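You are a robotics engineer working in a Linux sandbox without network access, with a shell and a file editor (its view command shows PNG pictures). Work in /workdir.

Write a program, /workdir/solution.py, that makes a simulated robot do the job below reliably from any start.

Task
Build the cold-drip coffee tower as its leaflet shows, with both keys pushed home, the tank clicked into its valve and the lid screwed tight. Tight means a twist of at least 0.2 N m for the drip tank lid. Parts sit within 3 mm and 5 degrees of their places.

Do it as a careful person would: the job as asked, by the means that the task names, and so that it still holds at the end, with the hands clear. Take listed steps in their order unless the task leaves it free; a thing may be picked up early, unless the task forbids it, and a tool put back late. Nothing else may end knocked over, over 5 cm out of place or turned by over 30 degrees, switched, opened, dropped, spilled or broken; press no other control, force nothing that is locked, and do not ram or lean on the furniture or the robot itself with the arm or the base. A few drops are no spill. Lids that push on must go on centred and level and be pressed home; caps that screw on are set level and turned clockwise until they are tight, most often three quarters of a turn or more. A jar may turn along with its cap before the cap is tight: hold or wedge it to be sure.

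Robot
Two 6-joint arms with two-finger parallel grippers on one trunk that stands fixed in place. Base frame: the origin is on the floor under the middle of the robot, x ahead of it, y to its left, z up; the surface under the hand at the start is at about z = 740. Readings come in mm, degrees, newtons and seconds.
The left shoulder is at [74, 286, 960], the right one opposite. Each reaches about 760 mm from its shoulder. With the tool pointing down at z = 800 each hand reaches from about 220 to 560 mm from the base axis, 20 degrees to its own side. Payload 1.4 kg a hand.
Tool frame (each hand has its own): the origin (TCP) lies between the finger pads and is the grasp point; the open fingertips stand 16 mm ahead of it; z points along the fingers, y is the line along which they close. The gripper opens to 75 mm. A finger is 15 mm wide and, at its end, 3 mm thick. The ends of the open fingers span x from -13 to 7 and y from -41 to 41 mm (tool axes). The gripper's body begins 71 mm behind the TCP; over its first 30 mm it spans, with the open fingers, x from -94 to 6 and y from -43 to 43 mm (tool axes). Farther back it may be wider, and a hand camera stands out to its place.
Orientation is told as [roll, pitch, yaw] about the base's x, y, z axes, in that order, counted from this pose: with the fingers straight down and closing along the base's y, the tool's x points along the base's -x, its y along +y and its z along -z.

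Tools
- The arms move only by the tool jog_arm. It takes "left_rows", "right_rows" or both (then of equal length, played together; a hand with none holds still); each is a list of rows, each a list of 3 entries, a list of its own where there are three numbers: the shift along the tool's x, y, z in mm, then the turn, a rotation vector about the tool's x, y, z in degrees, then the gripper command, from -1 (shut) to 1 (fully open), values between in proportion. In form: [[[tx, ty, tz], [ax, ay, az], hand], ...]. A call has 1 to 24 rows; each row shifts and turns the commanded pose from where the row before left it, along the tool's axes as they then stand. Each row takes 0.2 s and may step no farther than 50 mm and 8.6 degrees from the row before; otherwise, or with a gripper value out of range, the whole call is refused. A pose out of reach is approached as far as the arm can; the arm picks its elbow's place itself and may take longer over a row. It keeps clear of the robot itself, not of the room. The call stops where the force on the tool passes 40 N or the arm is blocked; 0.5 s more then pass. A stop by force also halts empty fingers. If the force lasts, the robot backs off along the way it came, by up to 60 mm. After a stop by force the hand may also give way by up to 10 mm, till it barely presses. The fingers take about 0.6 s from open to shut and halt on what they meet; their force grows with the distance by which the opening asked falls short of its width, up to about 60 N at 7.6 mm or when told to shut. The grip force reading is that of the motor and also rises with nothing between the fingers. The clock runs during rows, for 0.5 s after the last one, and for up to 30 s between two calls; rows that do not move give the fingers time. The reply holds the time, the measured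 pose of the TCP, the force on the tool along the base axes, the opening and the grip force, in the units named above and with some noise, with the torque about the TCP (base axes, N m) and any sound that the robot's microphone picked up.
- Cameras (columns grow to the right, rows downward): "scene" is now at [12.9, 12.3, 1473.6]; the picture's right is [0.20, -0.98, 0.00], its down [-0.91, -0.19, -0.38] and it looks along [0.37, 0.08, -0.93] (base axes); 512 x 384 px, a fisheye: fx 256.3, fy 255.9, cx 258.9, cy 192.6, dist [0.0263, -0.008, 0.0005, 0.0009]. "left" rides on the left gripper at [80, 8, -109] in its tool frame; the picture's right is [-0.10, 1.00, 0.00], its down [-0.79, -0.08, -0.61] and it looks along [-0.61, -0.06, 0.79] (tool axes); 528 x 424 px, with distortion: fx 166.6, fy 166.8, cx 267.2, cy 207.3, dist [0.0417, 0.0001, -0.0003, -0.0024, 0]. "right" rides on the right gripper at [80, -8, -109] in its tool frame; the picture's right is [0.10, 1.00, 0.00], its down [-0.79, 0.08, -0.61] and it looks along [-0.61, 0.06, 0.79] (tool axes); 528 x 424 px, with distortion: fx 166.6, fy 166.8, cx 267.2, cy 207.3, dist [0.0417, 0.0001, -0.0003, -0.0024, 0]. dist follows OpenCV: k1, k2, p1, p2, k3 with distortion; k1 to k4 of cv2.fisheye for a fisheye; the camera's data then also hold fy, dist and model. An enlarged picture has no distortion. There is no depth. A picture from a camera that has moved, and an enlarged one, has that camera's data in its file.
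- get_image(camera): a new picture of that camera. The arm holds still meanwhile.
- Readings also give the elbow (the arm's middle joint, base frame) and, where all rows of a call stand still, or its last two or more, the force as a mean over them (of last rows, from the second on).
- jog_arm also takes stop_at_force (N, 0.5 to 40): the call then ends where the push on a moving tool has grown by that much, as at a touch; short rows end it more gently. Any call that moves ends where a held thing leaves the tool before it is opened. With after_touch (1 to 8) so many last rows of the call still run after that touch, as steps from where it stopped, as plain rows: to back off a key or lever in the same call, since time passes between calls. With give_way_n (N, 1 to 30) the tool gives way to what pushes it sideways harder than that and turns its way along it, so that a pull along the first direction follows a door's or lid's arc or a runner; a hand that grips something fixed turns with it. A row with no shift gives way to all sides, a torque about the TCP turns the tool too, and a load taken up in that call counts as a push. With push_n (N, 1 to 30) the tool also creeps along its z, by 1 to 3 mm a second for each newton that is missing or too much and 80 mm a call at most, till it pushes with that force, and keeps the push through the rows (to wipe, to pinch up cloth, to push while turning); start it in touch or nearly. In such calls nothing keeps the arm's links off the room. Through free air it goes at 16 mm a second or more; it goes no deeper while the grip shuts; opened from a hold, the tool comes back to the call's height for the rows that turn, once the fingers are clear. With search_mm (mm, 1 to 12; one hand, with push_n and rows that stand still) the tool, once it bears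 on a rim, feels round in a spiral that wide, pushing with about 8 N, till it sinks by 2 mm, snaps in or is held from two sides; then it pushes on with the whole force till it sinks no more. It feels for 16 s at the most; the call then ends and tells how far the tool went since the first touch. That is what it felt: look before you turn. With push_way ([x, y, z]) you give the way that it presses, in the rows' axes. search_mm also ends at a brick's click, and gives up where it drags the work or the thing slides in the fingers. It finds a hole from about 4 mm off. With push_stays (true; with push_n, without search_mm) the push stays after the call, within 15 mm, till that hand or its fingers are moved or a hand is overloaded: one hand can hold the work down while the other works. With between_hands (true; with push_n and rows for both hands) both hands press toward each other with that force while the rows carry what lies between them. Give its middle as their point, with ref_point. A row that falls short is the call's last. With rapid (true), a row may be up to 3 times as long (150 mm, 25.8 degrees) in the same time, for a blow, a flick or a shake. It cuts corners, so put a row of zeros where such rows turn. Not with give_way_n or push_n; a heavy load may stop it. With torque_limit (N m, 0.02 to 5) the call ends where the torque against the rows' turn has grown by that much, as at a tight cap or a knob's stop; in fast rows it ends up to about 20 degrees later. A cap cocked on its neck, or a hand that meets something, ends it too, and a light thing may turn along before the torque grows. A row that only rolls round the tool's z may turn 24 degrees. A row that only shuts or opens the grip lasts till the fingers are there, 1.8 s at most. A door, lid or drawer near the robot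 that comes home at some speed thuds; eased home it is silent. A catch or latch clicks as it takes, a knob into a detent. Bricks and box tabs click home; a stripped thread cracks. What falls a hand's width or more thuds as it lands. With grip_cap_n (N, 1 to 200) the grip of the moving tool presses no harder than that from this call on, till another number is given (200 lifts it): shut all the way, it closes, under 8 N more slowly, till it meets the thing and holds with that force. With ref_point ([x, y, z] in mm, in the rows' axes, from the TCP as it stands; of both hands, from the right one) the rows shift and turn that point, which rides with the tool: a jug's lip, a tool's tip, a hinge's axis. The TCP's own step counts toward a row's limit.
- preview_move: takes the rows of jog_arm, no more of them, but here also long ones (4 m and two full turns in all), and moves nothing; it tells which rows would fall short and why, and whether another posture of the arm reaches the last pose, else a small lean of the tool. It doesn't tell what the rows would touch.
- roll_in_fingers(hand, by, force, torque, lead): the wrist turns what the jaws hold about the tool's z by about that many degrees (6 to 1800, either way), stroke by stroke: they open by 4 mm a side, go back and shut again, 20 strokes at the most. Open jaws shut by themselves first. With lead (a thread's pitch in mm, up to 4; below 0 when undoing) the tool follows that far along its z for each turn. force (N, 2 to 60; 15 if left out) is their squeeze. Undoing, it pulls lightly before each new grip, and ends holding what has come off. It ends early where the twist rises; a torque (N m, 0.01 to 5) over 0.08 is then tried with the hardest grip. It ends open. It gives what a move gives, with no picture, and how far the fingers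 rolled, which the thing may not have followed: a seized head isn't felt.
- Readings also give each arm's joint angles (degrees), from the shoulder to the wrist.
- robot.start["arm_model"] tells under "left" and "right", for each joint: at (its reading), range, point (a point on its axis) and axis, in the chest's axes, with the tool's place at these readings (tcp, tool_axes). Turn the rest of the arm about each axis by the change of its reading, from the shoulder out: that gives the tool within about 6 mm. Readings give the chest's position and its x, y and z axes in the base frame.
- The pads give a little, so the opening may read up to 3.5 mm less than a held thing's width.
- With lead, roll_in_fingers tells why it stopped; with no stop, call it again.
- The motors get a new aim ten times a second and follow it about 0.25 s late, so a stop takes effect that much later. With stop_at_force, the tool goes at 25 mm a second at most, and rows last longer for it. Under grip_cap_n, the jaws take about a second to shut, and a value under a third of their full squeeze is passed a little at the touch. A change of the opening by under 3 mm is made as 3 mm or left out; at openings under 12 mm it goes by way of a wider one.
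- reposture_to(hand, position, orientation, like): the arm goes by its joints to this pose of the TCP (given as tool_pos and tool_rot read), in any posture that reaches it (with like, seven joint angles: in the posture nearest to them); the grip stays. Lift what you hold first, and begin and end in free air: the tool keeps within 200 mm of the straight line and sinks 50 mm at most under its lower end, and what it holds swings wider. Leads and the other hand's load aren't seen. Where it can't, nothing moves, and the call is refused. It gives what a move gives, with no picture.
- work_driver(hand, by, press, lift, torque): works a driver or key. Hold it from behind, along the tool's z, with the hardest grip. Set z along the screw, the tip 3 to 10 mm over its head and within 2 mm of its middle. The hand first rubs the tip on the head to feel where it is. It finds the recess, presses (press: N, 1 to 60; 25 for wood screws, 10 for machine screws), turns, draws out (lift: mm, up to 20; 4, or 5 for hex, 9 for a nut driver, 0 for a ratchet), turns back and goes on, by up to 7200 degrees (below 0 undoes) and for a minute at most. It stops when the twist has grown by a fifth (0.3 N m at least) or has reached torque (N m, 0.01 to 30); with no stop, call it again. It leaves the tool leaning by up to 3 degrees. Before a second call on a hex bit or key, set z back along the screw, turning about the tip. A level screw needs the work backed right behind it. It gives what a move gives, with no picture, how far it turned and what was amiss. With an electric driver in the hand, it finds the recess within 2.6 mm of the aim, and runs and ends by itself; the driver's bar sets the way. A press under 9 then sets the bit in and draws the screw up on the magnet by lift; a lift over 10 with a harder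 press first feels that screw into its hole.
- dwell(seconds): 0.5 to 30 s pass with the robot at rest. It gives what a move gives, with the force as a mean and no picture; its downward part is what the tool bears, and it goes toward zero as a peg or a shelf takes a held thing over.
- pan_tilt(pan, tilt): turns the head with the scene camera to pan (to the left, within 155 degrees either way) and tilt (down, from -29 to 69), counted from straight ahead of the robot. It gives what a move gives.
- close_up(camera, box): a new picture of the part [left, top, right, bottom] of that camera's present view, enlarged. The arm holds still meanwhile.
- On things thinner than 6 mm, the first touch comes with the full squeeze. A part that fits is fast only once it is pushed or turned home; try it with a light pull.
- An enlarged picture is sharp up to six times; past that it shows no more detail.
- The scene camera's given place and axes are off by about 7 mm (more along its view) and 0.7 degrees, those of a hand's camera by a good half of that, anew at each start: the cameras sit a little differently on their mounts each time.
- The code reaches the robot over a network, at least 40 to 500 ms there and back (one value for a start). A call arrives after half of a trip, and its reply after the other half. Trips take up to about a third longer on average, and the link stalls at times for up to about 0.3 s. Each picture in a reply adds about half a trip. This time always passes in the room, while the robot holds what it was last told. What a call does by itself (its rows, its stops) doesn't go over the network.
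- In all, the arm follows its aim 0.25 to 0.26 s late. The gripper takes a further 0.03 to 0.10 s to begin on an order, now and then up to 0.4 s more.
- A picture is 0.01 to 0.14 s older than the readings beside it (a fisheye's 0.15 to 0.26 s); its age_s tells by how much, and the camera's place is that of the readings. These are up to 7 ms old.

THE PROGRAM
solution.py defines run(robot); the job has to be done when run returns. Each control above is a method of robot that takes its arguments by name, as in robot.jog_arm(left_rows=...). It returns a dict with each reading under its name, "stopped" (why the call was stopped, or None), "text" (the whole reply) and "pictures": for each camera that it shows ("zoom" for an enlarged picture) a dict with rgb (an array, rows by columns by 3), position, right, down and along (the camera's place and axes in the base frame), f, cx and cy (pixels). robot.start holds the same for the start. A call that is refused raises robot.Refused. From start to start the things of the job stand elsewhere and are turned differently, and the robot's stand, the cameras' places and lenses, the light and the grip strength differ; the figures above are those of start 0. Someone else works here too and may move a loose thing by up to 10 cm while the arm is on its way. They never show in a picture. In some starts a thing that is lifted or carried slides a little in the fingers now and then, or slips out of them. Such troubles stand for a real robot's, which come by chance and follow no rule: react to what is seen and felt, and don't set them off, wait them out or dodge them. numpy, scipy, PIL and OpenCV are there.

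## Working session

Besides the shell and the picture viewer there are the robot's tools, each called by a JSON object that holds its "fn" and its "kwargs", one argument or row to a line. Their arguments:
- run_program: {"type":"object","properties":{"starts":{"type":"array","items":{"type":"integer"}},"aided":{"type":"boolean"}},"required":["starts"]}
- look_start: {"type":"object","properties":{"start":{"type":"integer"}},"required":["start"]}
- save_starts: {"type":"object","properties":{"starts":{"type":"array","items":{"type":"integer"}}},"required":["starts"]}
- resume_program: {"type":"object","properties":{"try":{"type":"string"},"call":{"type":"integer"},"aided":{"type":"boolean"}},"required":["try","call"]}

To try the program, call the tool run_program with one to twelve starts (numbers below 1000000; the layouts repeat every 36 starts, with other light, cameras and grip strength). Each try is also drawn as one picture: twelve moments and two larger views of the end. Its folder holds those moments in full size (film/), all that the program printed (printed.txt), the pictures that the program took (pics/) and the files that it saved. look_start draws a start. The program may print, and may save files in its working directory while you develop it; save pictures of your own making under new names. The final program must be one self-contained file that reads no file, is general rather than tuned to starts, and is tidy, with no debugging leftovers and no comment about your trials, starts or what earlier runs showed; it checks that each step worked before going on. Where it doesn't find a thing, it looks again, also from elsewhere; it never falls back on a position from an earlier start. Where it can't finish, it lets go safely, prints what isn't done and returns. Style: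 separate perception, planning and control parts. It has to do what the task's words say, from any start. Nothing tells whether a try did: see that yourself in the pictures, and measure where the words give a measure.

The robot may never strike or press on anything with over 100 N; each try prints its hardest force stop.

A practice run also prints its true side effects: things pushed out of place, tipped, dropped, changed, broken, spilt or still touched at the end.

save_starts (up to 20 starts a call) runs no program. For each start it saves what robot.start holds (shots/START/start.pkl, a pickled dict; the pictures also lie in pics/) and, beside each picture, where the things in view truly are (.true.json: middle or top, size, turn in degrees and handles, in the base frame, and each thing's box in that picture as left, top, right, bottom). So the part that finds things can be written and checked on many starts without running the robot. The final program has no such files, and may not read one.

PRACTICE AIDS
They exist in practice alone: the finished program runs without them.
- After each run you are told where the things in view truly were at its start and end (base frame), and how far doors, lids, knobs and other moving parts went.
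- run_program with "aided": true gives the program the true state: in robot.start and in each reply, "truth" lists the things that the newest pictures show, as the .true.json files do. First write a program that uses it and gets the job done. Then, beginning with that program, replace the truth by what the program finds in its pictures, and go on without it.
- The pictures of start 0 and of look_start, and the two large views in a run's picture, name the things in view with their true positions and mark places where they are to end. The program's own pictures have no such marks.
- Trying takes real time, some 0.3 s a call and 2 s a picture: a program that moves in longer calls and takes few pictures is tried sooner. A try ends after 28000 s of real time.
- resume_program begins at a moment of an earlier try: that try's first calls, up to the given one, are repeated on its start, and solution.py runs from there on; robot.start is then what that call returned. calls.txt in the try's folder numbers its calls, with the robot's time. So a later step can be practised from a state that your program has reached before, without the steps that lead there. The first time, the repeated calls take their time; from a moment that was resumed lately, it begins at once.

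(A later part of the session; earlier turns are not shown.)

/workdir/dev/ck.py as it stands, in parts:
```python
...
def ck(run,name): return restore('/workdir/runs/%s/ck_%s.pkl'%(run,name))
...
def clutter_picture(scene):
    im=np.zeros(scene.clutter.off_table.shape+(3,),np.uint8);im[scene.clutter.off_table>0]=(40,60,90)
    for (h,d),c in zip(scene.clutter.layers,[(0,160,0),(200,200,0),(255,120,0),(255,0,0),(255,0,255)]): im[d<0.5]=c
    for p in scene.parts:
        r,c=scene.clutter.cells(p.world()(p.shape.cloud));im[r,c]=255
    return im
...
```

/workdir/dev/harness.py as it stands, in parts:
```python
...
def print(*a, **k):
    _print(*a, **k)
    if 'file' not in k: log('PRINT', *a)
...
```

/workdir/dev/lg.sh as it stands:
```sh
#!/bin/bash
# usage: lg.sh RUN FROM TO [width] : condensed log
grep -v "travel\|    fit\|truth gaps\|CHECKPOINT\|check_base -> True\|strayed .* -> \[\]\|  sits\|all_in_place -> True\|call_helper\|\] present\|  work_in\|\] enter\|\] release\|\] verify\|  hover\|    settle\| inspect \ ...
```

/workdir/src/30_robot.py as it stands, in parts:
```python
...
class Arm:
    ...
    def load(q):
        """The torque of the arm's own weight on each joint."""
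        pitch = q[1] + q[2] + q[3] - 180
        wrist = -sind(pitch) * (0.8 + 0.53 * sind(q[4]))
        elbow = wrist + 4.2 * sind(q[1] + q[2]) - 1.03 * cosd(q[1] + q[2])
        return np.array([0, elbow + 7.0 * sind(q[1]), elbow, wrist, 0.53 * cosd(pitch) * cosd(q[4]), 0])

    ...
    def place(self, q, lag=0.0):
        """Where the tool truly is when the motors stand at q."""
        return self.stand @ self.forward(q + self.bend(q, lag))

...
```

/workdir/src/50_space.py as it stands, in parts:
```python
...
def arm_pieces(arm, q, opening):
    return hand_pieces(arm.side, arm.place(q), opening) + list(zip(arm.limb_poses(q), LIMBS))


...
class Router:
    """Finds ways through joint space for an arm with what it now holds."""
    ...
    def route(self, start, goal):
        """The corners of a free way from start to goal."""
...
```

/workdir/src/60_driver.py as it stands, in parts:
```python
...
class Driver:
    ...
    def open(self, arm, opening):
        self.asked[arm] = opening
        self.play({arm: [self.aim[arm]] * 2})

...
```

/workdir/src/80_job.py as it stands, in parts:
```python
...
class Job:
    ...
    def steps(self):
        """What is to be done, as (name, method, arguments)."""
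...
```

```bash
cd /workdir; sed -n '/def check_grip/,$p' src/47_eyes.py
```

```text
    def check_grip(self, arm, loosely=1.0):
        """Finds how a hand holds its part, and tells how well that is borne out."""
        bodies = self.scene.carried(arm.grip)
        view = self.zoom(arm, arm.tool.pose(Z * 12), min(arm.held.shape.radius + 25, 85))
        fit = Fit([view], bodies, {arm.grip: self.SLIDE * loosely}, self.scene.bodies()).best_of(round(6 * loosely), bodies)
        if fit.support(bodies) < 0.35:
            fit.undo()
        arm.regrip()
        return fit.support(bodies)

    def gauge(self, arm, hosts, point, radius, helper=None):
        """Fixes the part in a hand in relation to its hosts; tells how well each of the two is borne out.

        Hosts in the other hand are far from where the cameras were matched: the head's is then left out.
        """
        held, in_hand = self.scene.carried(arm.grip), any(self.scene.holder(host) for host in hosts)
        views = self.views_of(point, radius, [arm] + [helper] * bool(helper) + [None] * (not in_hand))
        free = {**dict.fromkeys(views, self.WOBBLE / 1.3), arm.tool: self.WOBBLE * (1 + in_hand), arm.grip: self.SLIDE / 2}
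        head = self.head.pose
        fit = Fit(views.values(), held + hosts, free, self.scene.bodies())
        if in_hand:
            fit.best_of(6, held + hosts)
        else:
            for frame, view in views.items():
                fit.search(600, [frame], [view], hosts)
            fit.search(1000, [arm.grip] + ([] if arm.tool in views else [arm.tool]), bodies=held)
            fit.refine((5, 4, 3, 3, 2, 2))
        self.head.pose = head
        for hand in self.scene.arms:
            hand.trim()
        arm.regrip()
        return fit.support(held), fit.support(hosts)

    def views_of(self, point, radius, cameras):
        """Pictures of a place from these cameras, by the frames that bear them."""
        views = {camera.tool if camera else self.head: self.zoom(camera, point, radius) for camera in cameras}
        return {frame: view for frame, view in views.items() if view}

    def inspect(self, arms, part, hosts, point, radius):
        """Finds how a part that was let go lies on its hosts, and tells how well that is borne out."""
        views = self.views_of(point, radius, [*arms, None])
        bodies, head = self.scene.carried(part), self.head.pose
        fit = Fit(views.values(), bodies + hosts, {part: self.ASKEW, **dict.fromkeys(views, self.WOBBLE / 1.3)},
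                  self.scene.bodies())
        for frame, view in views.items():
            fit.search(600, [frame], [view], hosts)
        fit.search(1000, [part], bodies=bodies).refine((5, 4, 3, 3, 2, 2))
        self.head.pose = head
        for arm in arms:
            arm.trim()
        return fit.support(bodies)
```

```bash
cd /workdir; dev/lg.sh 026_start8 14 17 125 | grep -v "check_grip\|sight\|close_in\|stopover\|look_for\|review\|angle \|strayed" | sed -n '14,200p' | grep -v "gauge\|settle\|reach_back\|shut right 28\|shut left 28" | head -40; grep "angle " runs/026_start8/log.txt | awk 'NR%8==1' | cut -c1-50 | tr '\n' ';'; echo; grep "truth gaps" runs/026_start8/log.txt | tail -1 | cut -c1-50; sed -n '/^def valve_shape/,/^SHAPES/p' src/20_shapes.py | head -34; sed -n '/^GRASPS/,/^FROM_THE_SIDE/p' src/55_grasps.py
```

```text
[759] SOUND heard: thud
[759] present TROUBLE the left arm was stopped on its way
[759] PRINT seating the valve: the left arm was stopped on its way
[760] shut left 30 -> 0.0 9.8
[774] pick -> Hold(left t34 w32@[-6.4 0. 43.4] c5.5 o44) 
[785] shut left 30 -> 31.0 26.8
[787] pick valve Hold(left t34 w32@[-6.4 0. 43.4] c5.5 o44) openings 31.0 75.1
[787] fetch valve Purpose -> Hold(left t46 w32@[-6.6 -1. 44.1] c1.6 o44) openings 31.0 75.1
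[792] watch_with right -> True off 45.5 aside [-0.2 -2.4 -0. ] turn [0.1 -0.4 -0.7] F [0.3 -0.3 -0.4]
[806] advance 20.50 2.00 -> True off 21.3 aside [-1.2 -3.3 -0. ] turn [1.1 -0.5 -0. ] F [-0.6 -2. 1.6]
[810] let_go left 44.20 [-0.6 0.3 0.7] base openings 43.8 75.1
[813] inspect -> 0.91 off 0.3 aside [0. -0.6 -0. ] turn [0.1 0.1 -0. ] F [-0. -0.6 -1.5]
[813] DONE 14 seating the valve: call 813 (+93) t 1463 real 1637
[813] ===== 15 screwing the lid on
[820] pick -> Hold(right t15 w58@[0. 0. 40.] c0.4 o75) 
[826] shut right 45 -> 57.4 43.1
[828] pick tank Hold(right t15 w58@[0. 0. 40.] c0.4 o75) openings 74.8 57.4
[836] let_go right 75.00 [0. -0.3 1. ] openings 74.8 75.1
[836] set_down tank Hold(right t15 w59@[-0.7 -0.9 39.7] c0.3 o75) openings 74.8 75.1
[836] pick -> Hold(left t7 w58@[0. 0. 38.] c0.4 o75) 
[844] shut left 45 -> 56.8 43.1
[846] pick tank Hold(left t7 w58@[0. 0. 38.] c0.4 o75) openings 56.3 75.1
[846] fetch tank Purpose -> Hold(left t98 w58@[-2.2 -1.1 37.3] c0.6 o70) openings 56.3 75.1
[846] pick -> Hold(right t0 w58@[0. 0. 17.] c1.8 o75) 
[857] shut right 35 -> 58.6 32.1
[859] pick lid Hold(right t0 w58@[0. 0. 17.] c1.8 o75) openings 56.3 58.6
[859] fetch lid Purpose -> Hold(right t1 w60@[-1.7 -1.2 17. ] c0.0 o75) openings 56.3 58.6
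[875] advance 2.00 2.00 -> True off -0.9 aside [-1.1 0.1 0. ] turn [-0.4 0.2 -0.5] F [1.3 -1. 3. ]
[876] advance -3 3.00 -> False off -1.4 aside [-1.1 0.1 0. ] turn [-0.6 -0.2 -0.4] F [0.5 1. 4.1]
[887] screw 3.00 -> 100.00 off -1.6 aside [1.4 -0.4 0. ] turn [0.6 -0.8 -98.8] F [-1.1 1.8 3.3]
[901] screw 1.00 -> 100.00 off -1.1 aside [0.8 -1.8 0. ] turn [1.4 -0.5 -98.4] F [0.9 -0.4 0.2]
[915] screw 1.00 -> 100.00 off -1.0 aside [-0. -1.2 0. ] turn [1.6 -0.1 -98.9] F [-0.4 1.6 2.4]
[929] screw 1.00 -> 100.00 off -0.8 aside [-0.8 -1.7 0. ] turn [1.3 -0.6 -99.1] F [-1.3 1.5 1.7]
[943] screw 1.00 -> 100.00 off -0.8 aside [-1.6 -2.8 0. ] turn [1.7 -0.5 -98.9] F [0.4 -0.8 0.7]
[957] screw 1.00 -> 55.00 off 1.0 aside [0.7 -3.7 -0. ] turn [0.8 -0.7 -50.2] F [-0.6 1. 2.9]
[960] let_go right 75.00 [0.1 -0.2 1. ] tank openings 56.0 74.8
[961] DONE 15 screwing the lid on: call 961 (+148) t 1723 real 2012
[961] ===== 16 seating the tank
[961] fetch tank Purpose -> Hold(left t98 w57@[-2.3 -0.8 36.6] c0.7 o69) openings 56.0 74.8
[966] watch_with right -> True off 30.4 aside [3.4 0.4 -0. ] turn [1.6 -0.4 -0.5] F [-0.5 -0.9 -1.3]
[878]    angle 10 twist 0.09 off -1.8 [-0.5  0.6  ;[886]    angle 90 twist 0.03 off -2.3 [ 1.4 -0.1  ;[897]    angle 60 twist 0.05 off -0.5 [ 1.2 -2.4  ;[908]    angle 30 twist 0.06 off -0.6 [ 1.2 -0.6  ;[918]    angle 0 twist -0.07 off 0.5 [ 0.1 -4.9 -0;[927]    angle 80 twist 0.09 off -0.8 [-0.2 -2.   ;[938]    angle 50 twist 0.09 off -0.6 [ 0.4 -2.7  ;[949]    angle 20 twist 0.11 off 0.9 [ 2.  -1.4 -0;[957]    angle 55 twist 0.49 off 1.0 [ 0.7 -3.7 -0;
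[993] truth gaps base [ 1.7 -8.1  0.3]; upright [ 
def valve_shape():
    shape = Shape([drum((16, 26), (16, 44)), drum((3.1, 0), (7.9, 5.7), (7.9, 26))], spacing=1.8)
    return shape.lathe([(3.1, 0), (7.9, 5.7), (7.9, 26), (16, 26), (16, 44)]).circle(12.4, 44, FLAT, FLAT)


def filter_shape():
    shape = Shape([drum((22, 0), (22, 2.5)), drum((3.9, 2.5), (3.9, 74))])
    return shape.lathe([(22, 0), (22, 2.5), (3.9, 2.5), (3.9, 73), (2, 74)]).circle(18.9, 2.5, FLAT, FLAT)


SHAPES = {
GRASPS = {kind: usable(kind, grasps) for kind, grasps in {
    'carafe': round_grasps(58, [38, 45]) + round_grasps(42, [67], cost=1.5),
    'funnel': round_grasps(48, [13.5]), 'chamber': round_grasps(52, [62, 72]),
    'filter': round_grasps(7.8, [68], 45), 'spreader': round_grasps(56, [12.5]), 'valve': round_grasps(32, [37]),
    'tank': round_grasps(58, [40, 55, 70], 90), 'lid': round_grasps(58, [7.5, 9.5], 0), 'upright': upright_grasps(),
    'wide shelf': shelf_grasps(58), 'narrow shelf': shelf_grasps(44), 'key': key_grasps()}.items()}

# Grasps of the tank and of its lid that leave the hands room to turn the one on the other.
FROM_THE_SIDE = [pinch(Z * height, Y, ry(-tilt) @ -Z, 58, bite, cost) for bite in (0, 5) for height, tilt, cost in (
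```

```bash
cd /workdir; ls runs/026_start8/film | tr '\n' ' '; python3 - <<'E'
import cv2,glob,numpy as np
fs=sorted(glob.glob('runs/026_start8/film/*.png'))
ims=[cv2.imread(f) for f in [fs[0]]+fs[7:12]]
ims=[cv2.resize(i,(500,int(i.shape[0]*500/i.shape[1]))) for i in ims]
h=min(i.shape[0] for i in ims); ims=[i[:h] for i in ims]
cv2.imwrite('/tmp/m.png',np.vstack([np.hstack(ims[:3]),np.hstack(ims[3:6])]))
E
```

```text
00_0s.png 01_51s.png 02_100s.png 03_167s.png 04_274s.png 05_435s.png 06_600s.png 07_824s.png 08_1024s.png 09_1265s.png 10_1485s.png 11_1783s.png 
```

View /tmp/m.png

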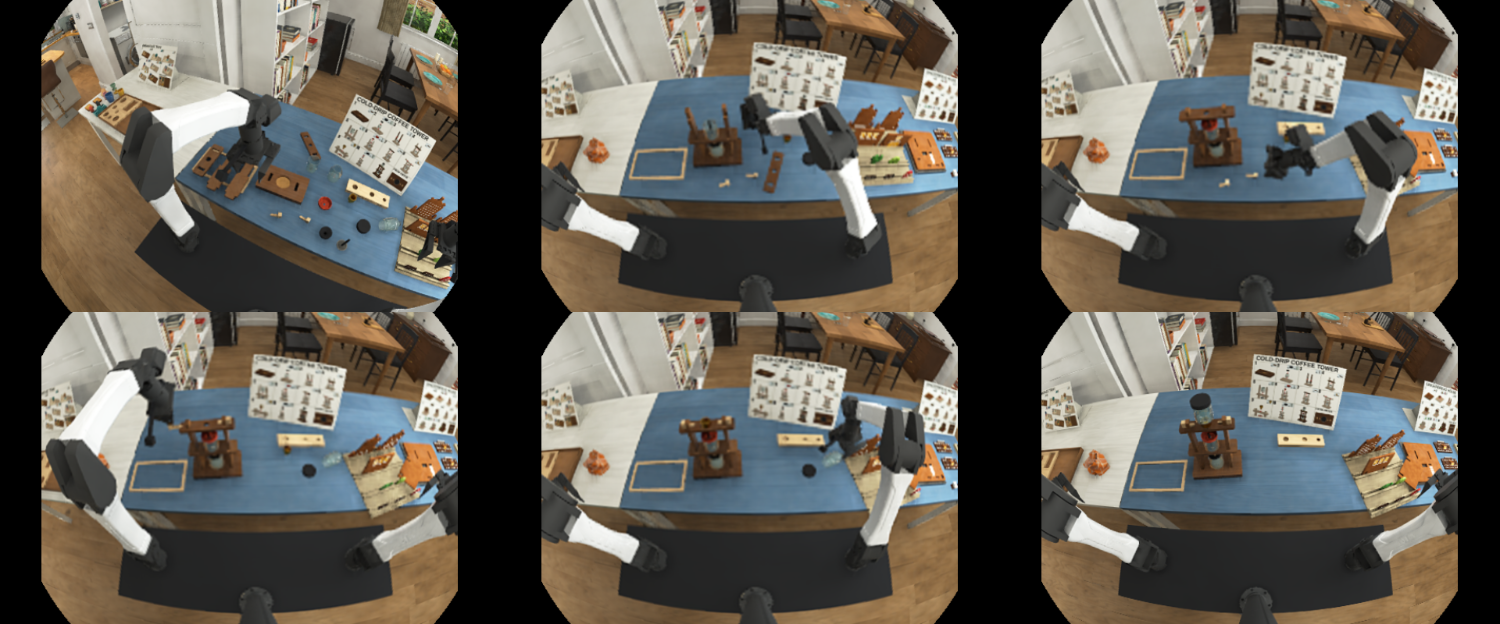

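```bash
cd /workdir; grep "DONE" runs/026_start8/log.txt | sed -n 8,13p | cut -c1-80; sed -n '/^class Space/,/^class Router/p' src/50_space.py | head -120; sed -n '/def clutter/,/^    def [a-z]*[^r](/p' src/45_find.py | head -50; grep -n "clutter" src/*.py | cut -c1-170
```

```text
[345] DONE 7 seating the wide shelf: call 345 (+72) t 626 real 647
[388] DONE 8 seating the chamber: call 388 (+43) t 700 real 730
[426] DONE 9 seating the filter: call 426 (+38) t 773 real 807
[485] DONE 10 seating the spreader: call 485 (+59) t 899 real 925
[538] DONE 11 seating the narrow shelf: call 538 (+53) t 993 real 1044
[651] DONE 12 seating the key: call 651 (+113) t 1197 real 1319
class Space:
    """The room that an arm has while everything else stands still.

    Gaps are told less what each piece needs for itself: the palm needs more than a fingertip. Those that are
    worse than HOPELESS aren't worked out any further.
    """

    PALM_NEEDS, LIMB_NEEDS, TIP_SPARES, HOPELESS = 3.0, 4.0, 3.0, -3.0

    def __init__(self, scene, arm, without=(), extra=(), enough=40.0, height_counts=1.0):
        self.scene, self.arm, self.enough, self.height_counts = scene, arm, enough, height_counts
        left_out = arm.bodies() + scene.carried(arm.tool) + list(without)
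        self.things = [(b.world(), b.shape) for b in scene.bodies() if b not in left_out] + [(Pose(), TRUNK), *extra]
        self.middles = np.array([pose(shape.middle) for pose, shape in self.things])
        self.axes = np.array([pose.R for pose, _ in self.things])
        self.halves = np.array([shape.half for _, shape in self.things])

    def gap_of(self, pose, shape, enough, spare=0.0):
        """The gap round one shape; spare is added to its height over the table and the clutter."""
        points = pose(shape.cloud) + Z * spare
        gap = min(enough, (points[:, 2].min() - TABLE) * self.height_counts)
        if self.scene.clutter is not None:
            gap = min(gap, self.scene.clutter.gap(points))
        offsets = pose(shape.middle) - self.middles
        turns = np.abs(pose.R.T @ self.axes)
        bounds = np.maximum((np.abs((offsets[:, None] @ self.axes)[:, 0]) - self.halves - shape.half @ turns).max(1),
                            (np.abs(offsets @ pose.R) - shape.half - (turns @ self.halves[..., None])[..., 0]).max(1))
        for k in np.argsort(bounds):
            if bounds[k] >= gap or gap < self.HOPELESS:
                break
            if self.things[k][1] is not TRUNK or shape not in LIMBS[:2]:
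                gap = min(gap, gap_between(pose, shape, *self.things[k], gap))
        return gap

    def gap(self, q, opening, load=()):
        """The least gap of the arm at these angles; load lists (pose in the tool, shape) of what it holds."""
        if joint_room(q) < 2 or q[1] < -22:
            return -99.0
        tool, limbs = self.arm.place(q), self.arm.limb_poses(q)
        palm, *fingers = hand_pieces(self.arm.side, tool, opening)
        checks = [(*palm, 0.0, self.PALM_NEEDS)] + [(*finger, self.TIP_SPARES, 0.0) for finger in fingers]
        checks += [(tool @ pose, shape, 0.0, 0.0) for pose, shape in load]
        checks += [(pose, shape, 0.0, self.LIMB_NEEDS) for pose, shape in zip(limbs, LIMBS)]
        gap = gap_between(*palm, limbs[0], LIMBS[0], self.enough)
        for pose, shape, spare, needs in checks:
            if gap < self.HOPELESS:
                break
            gap = min(gap, self.gap_of(pose, shape, gap + needs, spare) - needs)
        return gap

    def gap_along(self, poses, opening, load=()):
        gap = self.enough
        for pose in poses:
            if gap >= self.HOPELESS:
                gap = min(gap, self.gap(self.arm.solve(pose), opening, load))
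        return gap


class Router:
src/35_scene.py:51:        self.parts, self.lost, self.base, self.clutter = [], [], None, None
src/47_eyes.py:84:        scene.clutter = Clutter(table_map, parts)
src/47_eyes.py:109:            scene.clutter = Clutter(table_map, scene.bodies())
src/50_space.py:53:        """The gap round one shape; spare is added to its height over the table and the clutter."""
src/50_space.py:56:        if self.scene.clutter is not None:
src/50_space.py:57:            gap = min(gap, self.scene.clutter.gap(points))
src/55_grasps.py:382:            room = self.scene.clutter.free_table(points)
```

```bash
cd /workdir; sed -n '/^class Clutter/,/^def /p' src/45_find.py; cat dev/ck.py | head -40; cat > /tmp/t1.py <<'E'
exec(open('/workdir/dev/ck.py').read())
job=ck('026_start8','11')['job']; sc=job.scene; arm=sc.right
rows=[l.split() for l in open('/workdir/runs/026_start8/q.txt')]
for r in rows:
    if 440<=int(r[0])<=560 and r[1]=='-1':
        q=np.array(r[10:16],float); aim=np.array(r[4:10],float); t=arm.place(q)
        if t.p[1]<-200 : print(r[0],r[2],r[3],t.p,t.R[:,2].round(1),(aim-q).round(1))
E
timeout 100 python3 /tmp/t1.py | head -30
```

```text
class Clutter:
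    """Whatever else is on the table, as areas that are taken up to some height."""

    BATTEN, LOW, MIDDLING, TALL = 8.0, 20.0, 80.0, 300.0

    def __init__(self, table_map, parts):
        masks, ahead = table_map.masks, table_map.spots[..., 0]
        explained = np.any([table_map.silhouette(p) for p in parts], axis=0)
        rack = grown(np.any([table_map.silhouette(p) for p in parts if p.name in RACKED], axis=0), 71)
        unknown = table_map.covered & ~masks['blue'] & ~masks['black'] & (ahead > ahead[table_map.table].min() + 25)
        battens = opened(unknown & rack & ~grown(explained, 5), 3)
        unknown = opened(unknown & ~rack & ~grown(explained, 11), 7)
        coloured = opened(closed(unknown & (masks['wood'] | masks['red'] | masks['brass']), 9), 21)
        big = table_map.foreign & grown(table_map.table, 3)
        tall = big & (ahead > 640)
        tall |= unknown & (cv2.dilate(np.uint8(tall), np.ones((1, 241))) > 0)
        self.layers = [(height, cv2.distanceTransform(np.uint8(~mask), cv2.DIST_L2, 3) * TableMap.SCALE)
                       for height, mask in ((self.BATTEN, battens), (self.LOW, unknown),
                                            (self.MIDDLING, coloured | big), (self.TALL, tall))]
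        self.off_table = cv2.distanceTransform(np.uint8(table_map.table), cv2.DIST_L2, 3) * TableMap.SCALE

    def cells(self, points):
        rows, columns = self.off_table.shape
        return (np.clip((TableMap.FAR - points[:, 0]) / TableMap.SCALE, 0, rows - 1).astype(int),
                np.clip((TableMap.LEFT - points[:, 1]) / TableMap.SCALE, 0, columns - 1).astype(int))

    def gap(self, points):
        cells = self.cells(points)
        return min(np.maximum(away[cells] - 1, points[:, 2] - TABLE - height).min() for height, away in self.layers)

    def free_table(self, points):
        """How much bare table there is round the spots under these points."""
        cells = self.cells(points)
        return min(away[cells].min() for away in [self.off_table] + [away for _, away in self.layers])
# loads a checkpoint offline: job = ck(run, name)
import sys;sys.path.insert(0,'/workdir/dev')
from dv import *
os.chdir('/tmp')
exec(src()); exec(open('/workdir/dev/harness.py').read())
class Dummy:
    start=None
    class Refused(Exception): pass
SPY=Spy(Dummy())
def ck(run,name): return restore('/workdir/runs/%s/ck_%s.pkl'%(run,name))
def why(space,q,opening,load=(),lim=12):
    arm=space.arm;tool=arm.place(q);out=[]
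    names=['palm','f1','f2','upper','fore','wrist']+['load']*len(load)
    for n,(p,s) in zip(names,arm_pieces(arm,q,opening)+[(tool@p,s) for p,s in load]):
        for P,S in space.things:
            g=gap_between(p,s,P,S,lim)
            if g<lim and not (S is TRUNK and n in('upper','fore')): out.append('%s-%s %.1f'%(n,next((k for k,v in SHAPES.items() if v is S),'robot'),g))
        g=space.scene.clutter.gap(p(s.cloud))
        if g<lim: out.append('%s-clutter %.1f'%(n,g))
    return out
def clutter_picture(scene):
    im=np.zeros(scene.clutter.off_table.shape+(3,),np.uint8);im[scene.clutter.off_table>0]=(40,60,90)
    for (h,d),c in zip(scene.clutter.layers,[(0,160,0),(200,200,0),(255,120,0),(255,0,0),(255,0,255)]): im[d<0.5]=c
    for p in scene.parts:
        r,c=scene.clutter.cells(p.world()(p.shape.cloud));im[r,c]=255
    return im
def pic(run,call):
    calls=[int(l.split()[0]) for l in open('/workdir/runs/%s/calls.txt'%run) if 'close_up' in l]
    files=sorted((f for f in os.listdir('/workdir/runs/%s/pics'%run) if f.endswith('zoom.png')),key=lambda f:int(f.split('_')[0]))
    f='/workdir/runs/%s/pics/'%run+files[calls.index(call)]
    j=json.load(open(f[:-3]+'json'));j['rgb']=np.array(Image.open(f).convert('RGB'));return j
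def hand_view(run,call,arm):
    p=pic(run,call);return View(p,Frame(arm.reading.inv()@camera_pose(p),arm.mount))
452 - 36 [ 170.9 -559.5  979.5] [-0.  0. -1.] [-0.3 -0.1 -0.3  0.1 -0.2 -0.2]
489 - 29 [ 172.1 -557.8  982.5] [-0.  0. -1.] [-0.4  0.7 -0.4  0.   0.1 -0.2]
514 - 24 [ 173.1 -559.2  980.9] [-0.  0. -1.] [-0.5  0.  -0.1  0.   0.2 -0.3]
543 - 28 [ 171.4 -558.8  980.9] [-0.  0. -1.] [-0.3  0.1 -0.2 -0.1 -0.  -0.1]
```

```bash
cd /workdir; dev/lg.sh 026_start8 10 12 110 | grep "pick \|set_down\|watch_with\|hand_over" | grep -v "pick ->"; cat > /tmp/t1.py <<'E'
exec(open('/workdir/dev/ck.py').read())
job=ck('026_start8','11')['job']; sc=job.scene; arm=sc.right
R='/workdir/runs/026_start8/'
calls=[l.split()[:4] for l in open(R+'calls.txt')]
print(calls[450])
import glob
fs=sorted(glob.glob(R+'pics/*_scene.png'),key=lambda f:int(os.path.basename(f).split('_')[0]))
print(len(fs),[os.path.basename(f) for f in fs][:3])
prev=None
for f in fs:
    im=cv2.imread(f)[130:250,370:470].astype(float)
    if prev is not None and np.abs(im-prev).mean()>9: print(os.path.basename(f),round(np.abs(im-prev).mean()),json.load(open(f[:-3]+'json')).get('t'),end='; ')
    prev=im
rows=[l.split() for l in open(R+'q.txt')]
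last=None
for r in rows:
    if r[1]=='-1':
        q=np.array(r[10:16],float)
        if 440<=int(r[0])<=560 and int(r[3])>14:
            ro=Router(sc,arm,75); path=ro.steps(ro.route(last,q))
            best=(9999,)
            for x in path:
                for n,(p,s) in zip(['palm','f1','f2','upper','fore','wrist'],arm_pieces(arm,x,75)):
                    P=p(s.cloud); P=P[(P[:,1]<-370)&(P[:,0]>290)]
                    if len(P): k=P[:,2].argmin(); best=min(best,(P[k,2],n,tuple(P[k].round())))
            print('\n',r[0],r[2],arm.place(last).p,'->',arm.place(q).p,best,end='')
        last=q
im=clutter_picture(sc); im2=cv2.imread(R+'film/07_824s.png')[...,::-1]; im3=cv2.imread(R+'film/08_1024s.png')[...,::-1]
c=lambda i:cv2.resize(i[100:260,330:500],(425,400))
cv2.imwrite('/tmp/m.png',np.hstack([cv2.resize(im,(int(im.shape[1]*400/im.shape[0]),400)),c(im2),c(im3)])[...,::-1])
E
timeout 200 python3 /tmp/t1.py | head -30
```

```text
[443] pick spreader Hold(right t54 w56@[-7.3 0. 17.8] c1.6 o75) openings 75.1 55.1
[450] set_down spreader Hold(right t53 w56@[-6.7 -0.9 16.9] c3.5 o75) openings 75.1 75.1
[463] pick spreader Hold(left t54 w56@[-7.3 0. 17.8] c1.8 o75) openings 55.1 75.1
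[468] watch_with right -> True off 43.7 aside [0.4 -3.6 -0. ] turn [0.3 0.5 0.2] F [0.7 0.9 -1.5]
[500] pick narrow shelf Hold(right t0 w44@[25.5 0. 16.3] c2.2 o64) openings 75.1 42.9
[514] hand_over narrow shelf right [22. 30.3 91.7 46.5 34.1 -8.7] Grasp openings 9.6 75.1
[519] watch_with right -> True off 55.3 aside [1.7 -1.3 -0. ] turn [-1.1 -0. 0.8] F [-0.1 0.1 0. ]
['451', '837.2', 's', 'jog_arm']
2 ['000_scene.png', '006_scene.png']
006_scene.png 74 None; 
 444 spreader [452.  -49.4 793.5] -> [583.6  -3.4 797. ] (9999,)
 452 - [540.7 -14.5 790.4] -> [ 170.9 -559.5  979.5] (np.float64(834.7644303017362), 'f2', (np.float64(537.0), np.float64(-372.0), np.float64(835.0)))
 468 - [ 170.9 -559.5  979.5] -> [ 418.4    0.6 1102.9] (np.float64(960.779959062049), 'f1', (np.float64(301.0), np.float64(-511.0), np.float64(961.0)))
 489 - [ 418.4    0.6 1102.9] -> [ 172.1 -557.8  982.5] (np.float64(963.8274433477247), 'f1', (np.float64(304.0), np.float64(-508.0), np.float64(964.0)))
 494 - [ 172.1 -557.8  982.5] -> [405.  -94.  815.8] (np.float64(874.3005713637191), 'f2', (np.float64(405.0), np.float64(-377.0), np.float64(874.0)))
 514 - [379.3 -83.9 959.2] -> [ 173.1 -559.2  980.9] (np.float64(925.0822240644625), 'f2', (np.float64(397.0), np.float64(-371.0), np.float64(925.0)))
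 519 - [ 173.1 -559.2  980.9] -> [ 477.3   51.7 1122.5] (np.float64(959.385189805615), 'f2', (np.float64(306.0), np.float64(-567.0), np.float64(959.0)))
 543 - [ 477.3   51.7 1122.5] -> [ 171.4 -558.8  980.9] (np.float64(959.2132395276356), 'f2', (np.float64(303.0), np.float64(-568.0), np.float64(959.0)))
 548 - [ 171.4 -558.8  980.9] -> [354.9 -56.2 797.4] (np.float64(856.6645376083469), 'f2', (np.float64(378.0), np.float64(-377.0), np.float64(857.0)))
 558 key [359.4  -8.2 795.4] -> [337.7 -42.3 797. ] (9999,)
```

View /tmp/m.png

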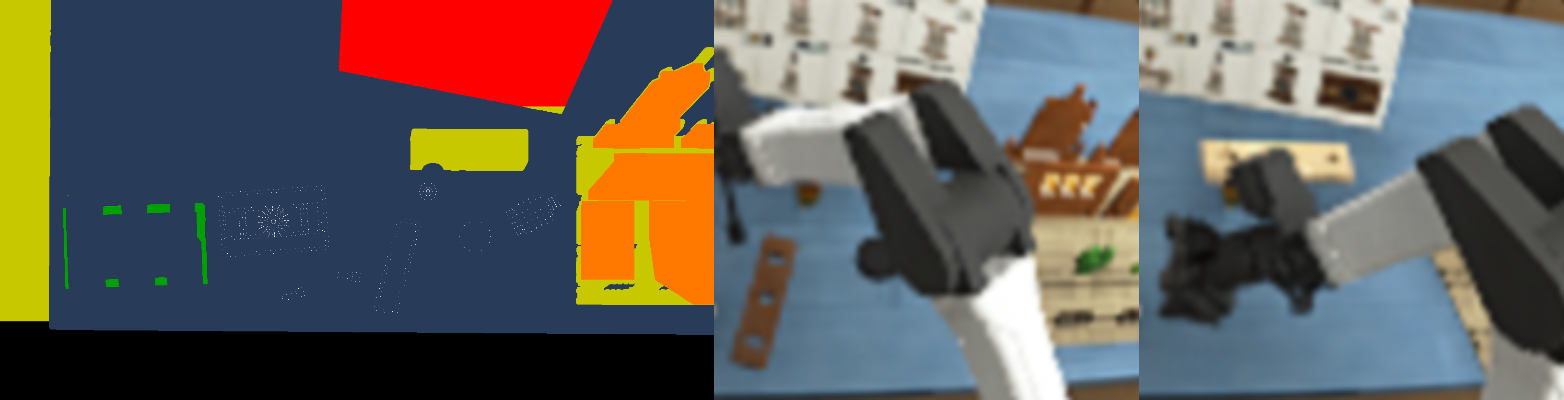

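```bash
cd /workdir; sed -n '/^class Router/,/^def /p' src/50_space.py; dev/lg.sh 026_start1 15 16 120 | grep -v "check_grip\|sight\|close_in\|stopover\|look_for\|review\|gauge\|settle" | sed -n '/enter 5 TROUBLE/,/not to be seen/p' | head -20; python3 - <<'E'
import cv2,glob,numpy as np
fs=[sorted(glob.glob('runs/026_start1/fits/%s*'%k))[-1] for k in ('1175','1192')]
ims=[cv2.imread(f) for f in fs]
cv2.imwrite('/tmp/m.png',np.hstack([cv2.resize(i,(800,int(i.shape[0]*800/i.shape[1]))) for i in ims]))
E
sed -n '/^def tank_shape/,/^def valve/p' src/20_shapes.py; grep -n "'lid':" src/20_shapes.py | head -2
```

```text
class Router:
    """Finds ways through joint space for an arm with what it now holds."""

    LEVERS = np.array([9.0, 9.0, 8.0, 6.0, 4.5, 3.0])
    WANTED_GAP = 22.0

    def __init__(self, scene, arm, opening):
        self.arm, self.opening, self.space = arm, opening, Space(scene, arm, height_counts=0.35)
        self.load = [(arm.tool.pose.inv() @ p.world(), p.shape) for p in scene.carried(arm.tool)]
        self.random = np.random.default_rng(0)
        self.ends, self.wanted = [], self.WANTED_GAP

    def length(self, a, b):
        return np.linalg.norm((a - b) * self.LEVERS, axis=-1)

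    def gap(self, q):
        return self.space.gap(q, self.opening, self.load)

    def needed(self, q):
        """The gap to keep: close to the ends of a route, little more than they have themselves."""
        return min([self.wanted] + [gap - 1.5 + 0.06 * self.length(q, end) for end, gap in self.ends])

    def advance(self, a, b, limit=1e9):
        """How far the straight way from a to b is free, as the last angles on it."""
        total, done, last = max(self.length(a, b), 1e-6), 0.0, a
        step = 8.0
        while done < min(total, limit):
            done = min(done + step, total)
            q = a + (b - a) * (done / total)
            gap = self.gap(q)
            if gap < self.needed(q):
                break
            last, step = q, max(7.0, 1.2 * gap)
        return b if last is not a and self.length(last, b) < 1e-6 else last

    def route(self, start, goal):
        """The corners of a free way from start to goal."""
        self.ends = [(q, self.gap(q)) for q in (start, goal)]
        if self.ends[1][1] < -50:
            raise Trouble('a pose is out of reach')
        for self.wanted, tries in ((self.WANTED_GAP, 150), (12.0, 500), (6.0, 2500)):
            path = [start, goal] if self.advance(start, goal) is goal else self.connect(start, goal, tries)
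            if path:
                return self.shorten(path)
        raise Trouble('there is no free way for the %s arm' % self.arm.name)

    def sample(self, start, goal):
        """Angles near those on the straight way, most often with the hand raised or drawn toward the shoulder."""
        q = start + (goal - start) * self.random.choice([0, 1, self.random.random()])
        scale, tool = self.random.choice([0.3, 1.0, 2.0]), self.arm.place(q)
        inward = unit((self.arm.foot - tool.p) * (1, 1, 0))
        drift = 70 * Z + 20 * inward if self.random.random() < 0.5 else 30 * Z + 80 * inward
        moved = self.arm.solve(tool.shifted(self.random.normal(drift, 45) * scale))
        q = q if joint_room(moved) < 2 else moved
        return np.clip(q + self.random.normal(0, (8, 5, 6, 12, 12, 15)) * scale, JOINT_LOW + 3, JOINT_HIGH - 3)

    def connect(self, start, goal, tries):
        """Grows a tree from each end till they meet."""
        trees = [[[start]], [[goal]]]
        for turn in range(tries):
            target, branches = self.sample(start, goal), []
            for tree, limit in ((trees[turn % 2], 260.0), (trees[1 - turn % 2], 1e9)):
                branch = min(tree, key=lambda b: self.length(b[-1], target))
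                reached = self.advance(branch[-1], target, limit)
                if reached is branch[-1]:
                    break
                tree.append(branch + [reached])
                branches.append(tree[-1])
                if len(branches) == 2 and reached is target:
                    path = branches[0] + branches[1][-2::-1]
                    return path if turn % 2 == 0 else path[::-1]
                target = reached
        return None

    def shorten(self, path):
        for _ in range(2 if len(path) > 2 else 0):
            path = [a + (b - a) * share for a, b in zip(path, path[1:]) for share in (0, 0.5)] + path[-1:]
            k = 0
            while k < len(path) - 2:
                for far in range(len(path) - 1, k + 1, -1):
                    if self.advance(path[k], path[far]) is path[far]:
                        del path[k + 1:far]
                        break
                k += 1
            path = path[::-1]
        return path

    def steps(self, path):
        """The way in steps of one row each: short ones where there is little room, and at the corners."""
        steps = []
        for a, b in zip(path, path[1:]):
            total, done = self.length(a, b), 0.0
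            while done < total:
                gap = self.gap(a + (b - a) * (done / total))
                done = min(total, done + float(np.clip(min(1.5 * gap, 12 + 0.5 * min(done, total - done)), 9, 42)))
                steps.append(a + (b - a) * (done / total))
        return steps


def viewpoints(arm, target, distances, count):
[1222] enter 5 TROUBLE the lid does not go in
[1223] withdraw off 21.0 aside [-2.7 2.2 0. ] turn [-0.8 -0.4 0.3] F [0.5 0.7 -0.4]
[1223] withdraw off 21.0 aside [-2.7 2.2 0. ] turn [-0.8 -0.4 0.3] F [0.5 0.7 -0.4]
[1223] PRINT screwing the lid on: the lid does not go in
[1240] fetch tank Purpose -> Hold(left t97 w57@[-3.8 0.1 36.6] c2.2 o69) openings 55.7 58.0
[1240] fetch lid Purpose -> Hold(right t6 w59@[-2.1 0.3 17.8] c0.0 o75) openings 55.7 58.0
[1259] advance 2.00 2.00 -> True off -1.9 aside [0.6 -0.1 -0. ] turn [-0.6 0.6 0.6] F [0.5 1.7 1.6]
[1260] advance -3 3.00 -> True off -3.3 aside [1.3 0.1 -0. ] turn [-0.4 0.3 0.7] F [1.4 0.9 3.1]
[1261] shut right 28 -> 57.7 30.3
[1262] angle 10 twist 0.18 off -2.9 [0.6 0.5 -0. ] 57.7 55.7
[1263] angle 20 twist 0.21 off -3.0 [0.7 0.5 -0. ] 57.7 55.7
[1264] angle 22 twist 0.23 off -3.0 [0.5 0.4 -0. ] 57.7 55.7
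[1265] angle 25 twist 0.19 off -2.9 [0.8 0.3 -0. ] 57.7 55.7
[1266] angle 35 twist 0.22 off -2.7 [0.5 -0.1 -0. ] 57.7 55.7
[1267] angle 38 twist 0.23 off -2.8 [0.7 0.2 -0. ] 57.7 55.7
[1268] angle 40 twist 0.24 off -2.8 [1. -0.1 -0. ] 57.7 55.7
[1269] angle 42 twist 0.23 off -2.9 [0.7 -0.2 -0. ] 57.7 55.7
[1270] angle 45 twist 0.21 off -3.1 [0.6 -0.2 -0. ] 57.7 55.7
[1271] angle 48 twist 0.26 off -3.1 [0.5 -0.3 -0. ] 57.7 55.7
[1272] angle 50 twist 0.21 off -3.1 [0.7 -0.7 -0. ] 57.7 55.7
def tank_shape():
    shape = Shape([drum((11, 14.3), (29, 25.7), (29, 80.3), (25.5, 83.6)), drum((25.5, 83.6), (25.5, 96)),
                   drum((11, 0), (11, 14.3))], glass=True)
    shape.lathe([(11, 0), (11, 14.3), (29, 25.7), (29, 80.3), (25.5, 83.6), (25.5, 96)])
    for z in (3.9, 6.5):
        shape.circle(11.3, z, UPRIGHT_SIDE, (-1, 0))
    return with_rings(shape, 29, 41.4, 58.8, 76.2)


def plug_shape(plug, plug_height, top, height):
    shape = Shape([drum((top, plug_height), (top, height)), drum((plug - 1.8, 0), (plug, 2), (plug, plug_height))])
    return shape.lathe([(plug - 1.8, 0), (plug, 2), (plug, plug_height), (top, plug_height), (top, height)])


def valve_shape():
208:    'lid': Shape([drum((29, 0), (29, 14))]).lathe([(29, 0), (29, 12.5), (27.5, 14)]),
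212:           'valve': 'brass', 'tank': 'glass', 'lid': 'black'}
```

View /tmp/m.png

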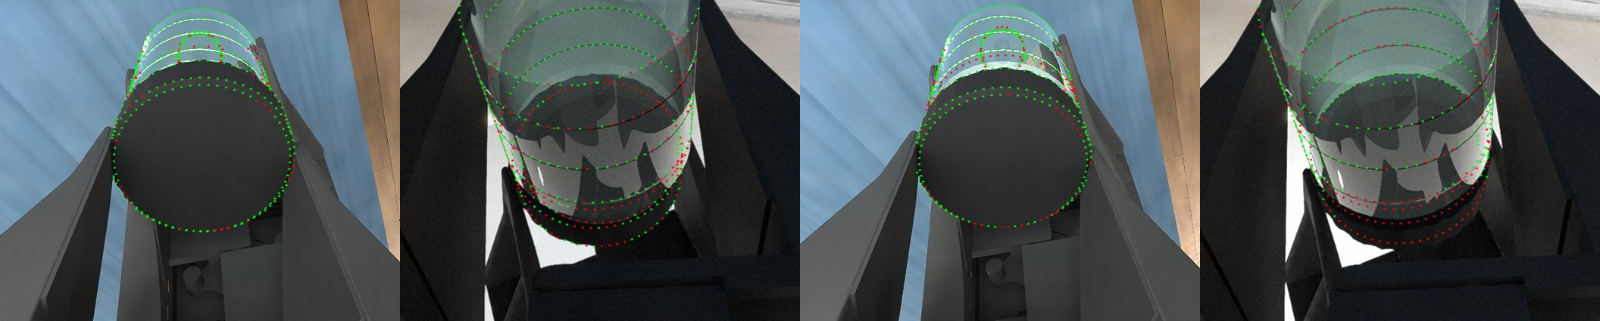

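```bash
cd /workdir; sed -n '/^class Site/,/^def in_the_way/p' src/55_grasps.py | grep -v '^\s*$' | sed -n '1,175p'
```

```text
class Site:
    """A place where a part is taken or set down, and the best hold there for each arm and grasp.
    carry lists the shifts from that place through which the part must be free to go.
    """
    STANDOFF, LEAST_GAP = 55.0, 1.5
    def __init__(self, scene, part, pose, carry=(), spares=(20, 12, 7), seat=None, without=()):
        self.scene, self.part, self.carry, self.spares, self.seat = scene, part, carry, spares, seat
        self.poses = [pose @ turn for turn in symmetries(part.name)]
        moving = scene.carried(part) + [body for arm in scene.arms for body in arm.bodies()] + list(without)
        self.spaces = {arm: Space(scene, arm, moving, enough=10.0) for arm in scene.arms}
        self.reached, self.checked = {}, {}
    def reachable(self, arm, grasp):
        """The holds that the arm's joints allow, cheapest first."""
        if (arm, grasp) not in self.reached:
            holds, doubt = [], 2.0 * self.scene.blames(self.part, arm, grasp.pose)
            for pose in self.poses:
                tool = pose @ grasp.pose
                if tool.R[2, 2] < 0.35 and tool.p[2] + (grasp.hand @ tool.R[2]).min() > TABLE - 1 - grasp.slack:
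                    q = arm.solve(tool)
                    if joint_room(q) > 5.5 - grasp.slack:
                        holds.append(Hold(arm, grasp, pose, posture_cost(q) + doubt))
            self.reached[arm, grasp] = sorted(holds, key=lambda h: h.cost)
        return self.reached[arm, grasp]
    def bound(self, arm, grasp):
        return min((hold.cost for hold in self.reachable(arm, grasp)), default=math.inf)
    def hold(self, arm, grasp):
        """The cheapest hold that is free of everything, or None."""
        if (arm, grasp) not in self.checked:
            best = None
            for hold in self.reachable(arm, grasp):
                if best is not None and best.cost <= hold.cost + 0.2:
                    break
                hold = Hold(arm, grasp, hold.pose, hold.cost)
                if self.check(hold) and (best is None or hold.cost < best.cost):
                    best = hold
            self.checked[arm, grasp] = best
        return self.checked[arm, grasp]
    def check(self, hold):
        """Whether there is room for a hold; settles its opening, its way in and its cost."""
        space, least, hold.seat = self.spaces[hold.arm], self.LEAST_GAP - hold.grasp.slack, self.seat
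        gap = space.gap_along([hold.tool.shifted(shift) for shift in [0 * Z, *self.carry]], hold.grasp.width)
        if gap < least:
            return False
        options = []
        for rank, spare in enumerate(self.spares):
            opening = hold.grasp.opening(spare)
            for away in (-hold.tool.R[:, 2], unit(Z - hold.tool.R[:, 2]), Z):
                if abs(away @ hold.tool.R[:, 1]) < 0.05 and away @ hold.tool.R[:, 2] < -0.3:
                    way = [hold.tool.shifted(away * self.STANDOFF * share) for share in (0, 1, 0.3, 0.6)]
                    room = min(gap, space.gap_along(way, opening))
                    if room >= least:
                        options.append((tight_cost(room) + 0.7 * rank, opening, away))
                        break
            if options and options[-1][0] < 0.7 * (rank + 1) + tight_cost(gap):
                break
        if options:
            cost, hold.opening, hold.away = min(options, key=lambda o: o[0])
            hold.cost += cost
        return bool(options)
def table_site(scene, part, pose, without=()):
    return Site(scene, part, pose, [Z * 15, Z * 35], without=without)
def seat_site(scene, part, seat):
    place, back = scene.base.world() @ seat.pose, -scene.base.world().R @ seat.way
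    carry = np.linspace(seat.depth + 20 - seat.short, 0, 2 + int(seat.depth / 40), endpoint=False)
    return Site(scene, part, place.shifted(back * seat.short), [back * d for d in carry], (12, 7, 4), seat)
class Purpose:
    """What a part is fetched for: the sites where it may go, and the arms and grasps that will do."""
    def __init__(self, sites, arms, grasps):
        self.sites, self.arms, self.grasps = sites, arms, grasps
    def accepts(self, grasp):
        """Whether a grasp comes at the part's axis about as one of those does that will do, and at about its height."""
        return any(angle_between(g.pose.R[2], grasp.pose.R[2]) < 12 and abs(g.pose.p[2] - grasp.pose.p[2]) < 10
                   for g in self.grasps)
    def bound(self, arm, grasp):
        return min((site.bound(arm, grasp) for site in self.sites), default=0.0) + grasp.cost
    def hold(self, arm, grasp):
        """The best hold at any of the sites, or None."""
        holds = [site.hold(arm, grasp) for site in self.sites] if self.sites else [Hold(arm, grasp, Pose(), 0.0)]
        return min((h for h in holds if h is not None and arm in self.arms), key=lambda h: h.cost, default=None)
    def ways(self, site=None, enough=1):
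        """The cheapest (cost, arm, grasp) that will do, and that can take the part from a site if one is given."""
        bounds = [(self.bound(arm, grasp), arm, grasp) for arm in self.arms for grasp in self.grasps]
        bounds = [(cost + (site.bound(arm, grasp) if site else 0), arm, grasp)
                  for cost, arm, grasp in bounds if cost < math.inf]
        found = []
        for bound, arm, grasp in sorted(bounds, key=lambda b: b[0]):
            if bound == math.inf or len(found) >= enough and bound > found[enough - 1][0] - 0.2:
                break
            first = site.hold(arm, grasp) if site else Hold(arm, grasp, Pose(), 0.0)
            last = first and self.hold(arm, grasp)
            if last:
                found = sorted(found + [(first.cost + last.cost + grasp.cost, arm, grasp)], key=lambda f: f[0])
        return found[:enough]
class Meeting:
    """Finds where one arm can hold a part out for the other hand to work on.
    The holder's tool may take any of the given poses, each of which comes with a cost.
    """
    def __init__(self, scene, part, holder, poses):
        self.scene, self.part, self.holder, self.guest = scene, part, holder, scene.other(holder)
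        self.moving = scene.carried(part) + [body for arm in scene.arms for body in arm.bodies()]
        self.offers = []
        for cost, tool in poses:
            q = holder.solve(tool)
            if joint_room(q) > 8 and q[1] > -15:
                self.offers.append((cost + posture_cost(q) + (tool.p[2] - 820) / 120, q, tool))
    def hands_gap(self, grasp, spare, poses, opening):
        """The gap between the holder's hand, opened by spare, and the guest's at these poses (in the part's axes)."""
        gap = 10.0
        for pose, own in itertools.product(poses, hand_pieces(self.holder.side, grasp.pose, grasp.opening(spare))):
            for piece in hand_pieces(self.guest.side, pose, opening) if gap > 0 else ():
                gap = gap_between(*own, *piece, gap)
        return gap
    def arrange(self, grasp, poses, opening):
        """The best (cost, holder's angles) at which the guest can go through these poses, or None."""
        options, in_tool = [], grasp.pose.inv()
        for cost, q, tool in self.offers:
            pose = tool @ in_tool
            for step in poses:
                angles = self.guest.solve(pose @ step) if cost < math.inf else None
                cost = cost + posture_cost(angles) / len(poses) if joint_room(angles) > 5 else math.inf
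            if cost < math.inf:
                options.append((cost, q, pose))
        alone = Space(self.scene, self.holder, self.moving, enough=21.0)
        load = [(in_tool @ self.part.world().inv() @ p.world(), p.shape) for p in self.scene.carried(self.part)]
        for cost, q, pose in sorted(options, key=lambda o: o[0])[:60]:
            leaving = [backed(pose @ grasp.pose, Site.STANDOFF)]
            if alone.gap(q, grasp.width, load) > 20 and alone.gap_along(leaving, grasp.opening(12)) > 12:
                beside = Space(self.scene, self.guest, self.moving, arm_pieces(self.holder, q, 0)[3:], 16.0)
                if beside.gap_along([pose @ step for step in poses], opening) > 15:
                    return cost, q
        return None
def offering_poses(arm):
    """(cost, pose of the tool) at random, in which a hand can offer something to the other."""
    draws = np.random.default_rng(1).uniform((-180, -110, -110, 300, -200, 820), (180, 5, 50, 520, 200, 1020), (2500, 6))
    return [(0.0, Pose(place, tool_axes(0, pitch, yaw * arm.side) @ rz(roll))) for roll, pitch, yaw, *place in draws]
class Planner:
    """Plans how a part gets into a hand that can use it: straight off the table, by a handover or by a stopover.
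    Holders, below, are lists of (cost, arm, grasp).
    """
    def __init__(self, scene, part, purpose):
        self.scene, self.part, self.purpose = scene, part, purpose
        self.changes = (self.handover, self.stopover)[::1 if COLOURS[part.name] == 'wood' else -1]
    def pick(self):
        """The best hold with which to take the part off the table."""
        if not self.purpose.ways():
            raise Trouble('no hand can bring the %s to its place' % self.part.name)
        site = table_site(self.scene, self.part, self.part.world())
        for _, arm, grasp in self.purpose.ways(site):
            return site.hold(arm, grasp)
        return self.any_pick(site)
    def any_pick(self, site=None):
        """A hold with which to take the part off the table on its way to a better one."""
        site = site or table_site(self.scene, self.part, self.part.world())
        holders = Purpose([], [a for a in self.scene.arms if a.held is None], GRASPS[self.part.name]).ways(site, 30)
        if not holders:
            raise Trouble('the %s is out of reach' % self.part.name)
        for change in self.changes:
            found = change(holders)
            if found:
                return site.hold(*found[0][1:])
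        return site.hold(*holders[0][1:])
    def handover(self, holders):
        """The holder, its angles for the handover and the taker's grasp, or None."""
        options = []
        for taker in self.purpose.arms:
            givers = [holder for holder in holders if holder[1] is not taker]
            if taker.held is not None or not givers:
                continue
            meeting = Meeting(self.scene, self.part, givers[0][1], offering_poses(givers[0][1]))
            for cost, _, wanted in Purpose(self.purpose.sites, [taker], self.purpose.grasps).ways(enough=12):
                for turn in symmetries(self.part.name)[::3 if self.part.shape.round else 1]:
                    take = Grasp(turn @ wanted.pose, wanted.width, wanted.cost, spare=wanted.spare)
                    options += [(cost + giver[0], meeting, giver, take) for giver in givers]
        best, tried = None, 0
        for cost, meeting, giver, take in sorted(options, key=lambda o: o[0])[:1500]:
```

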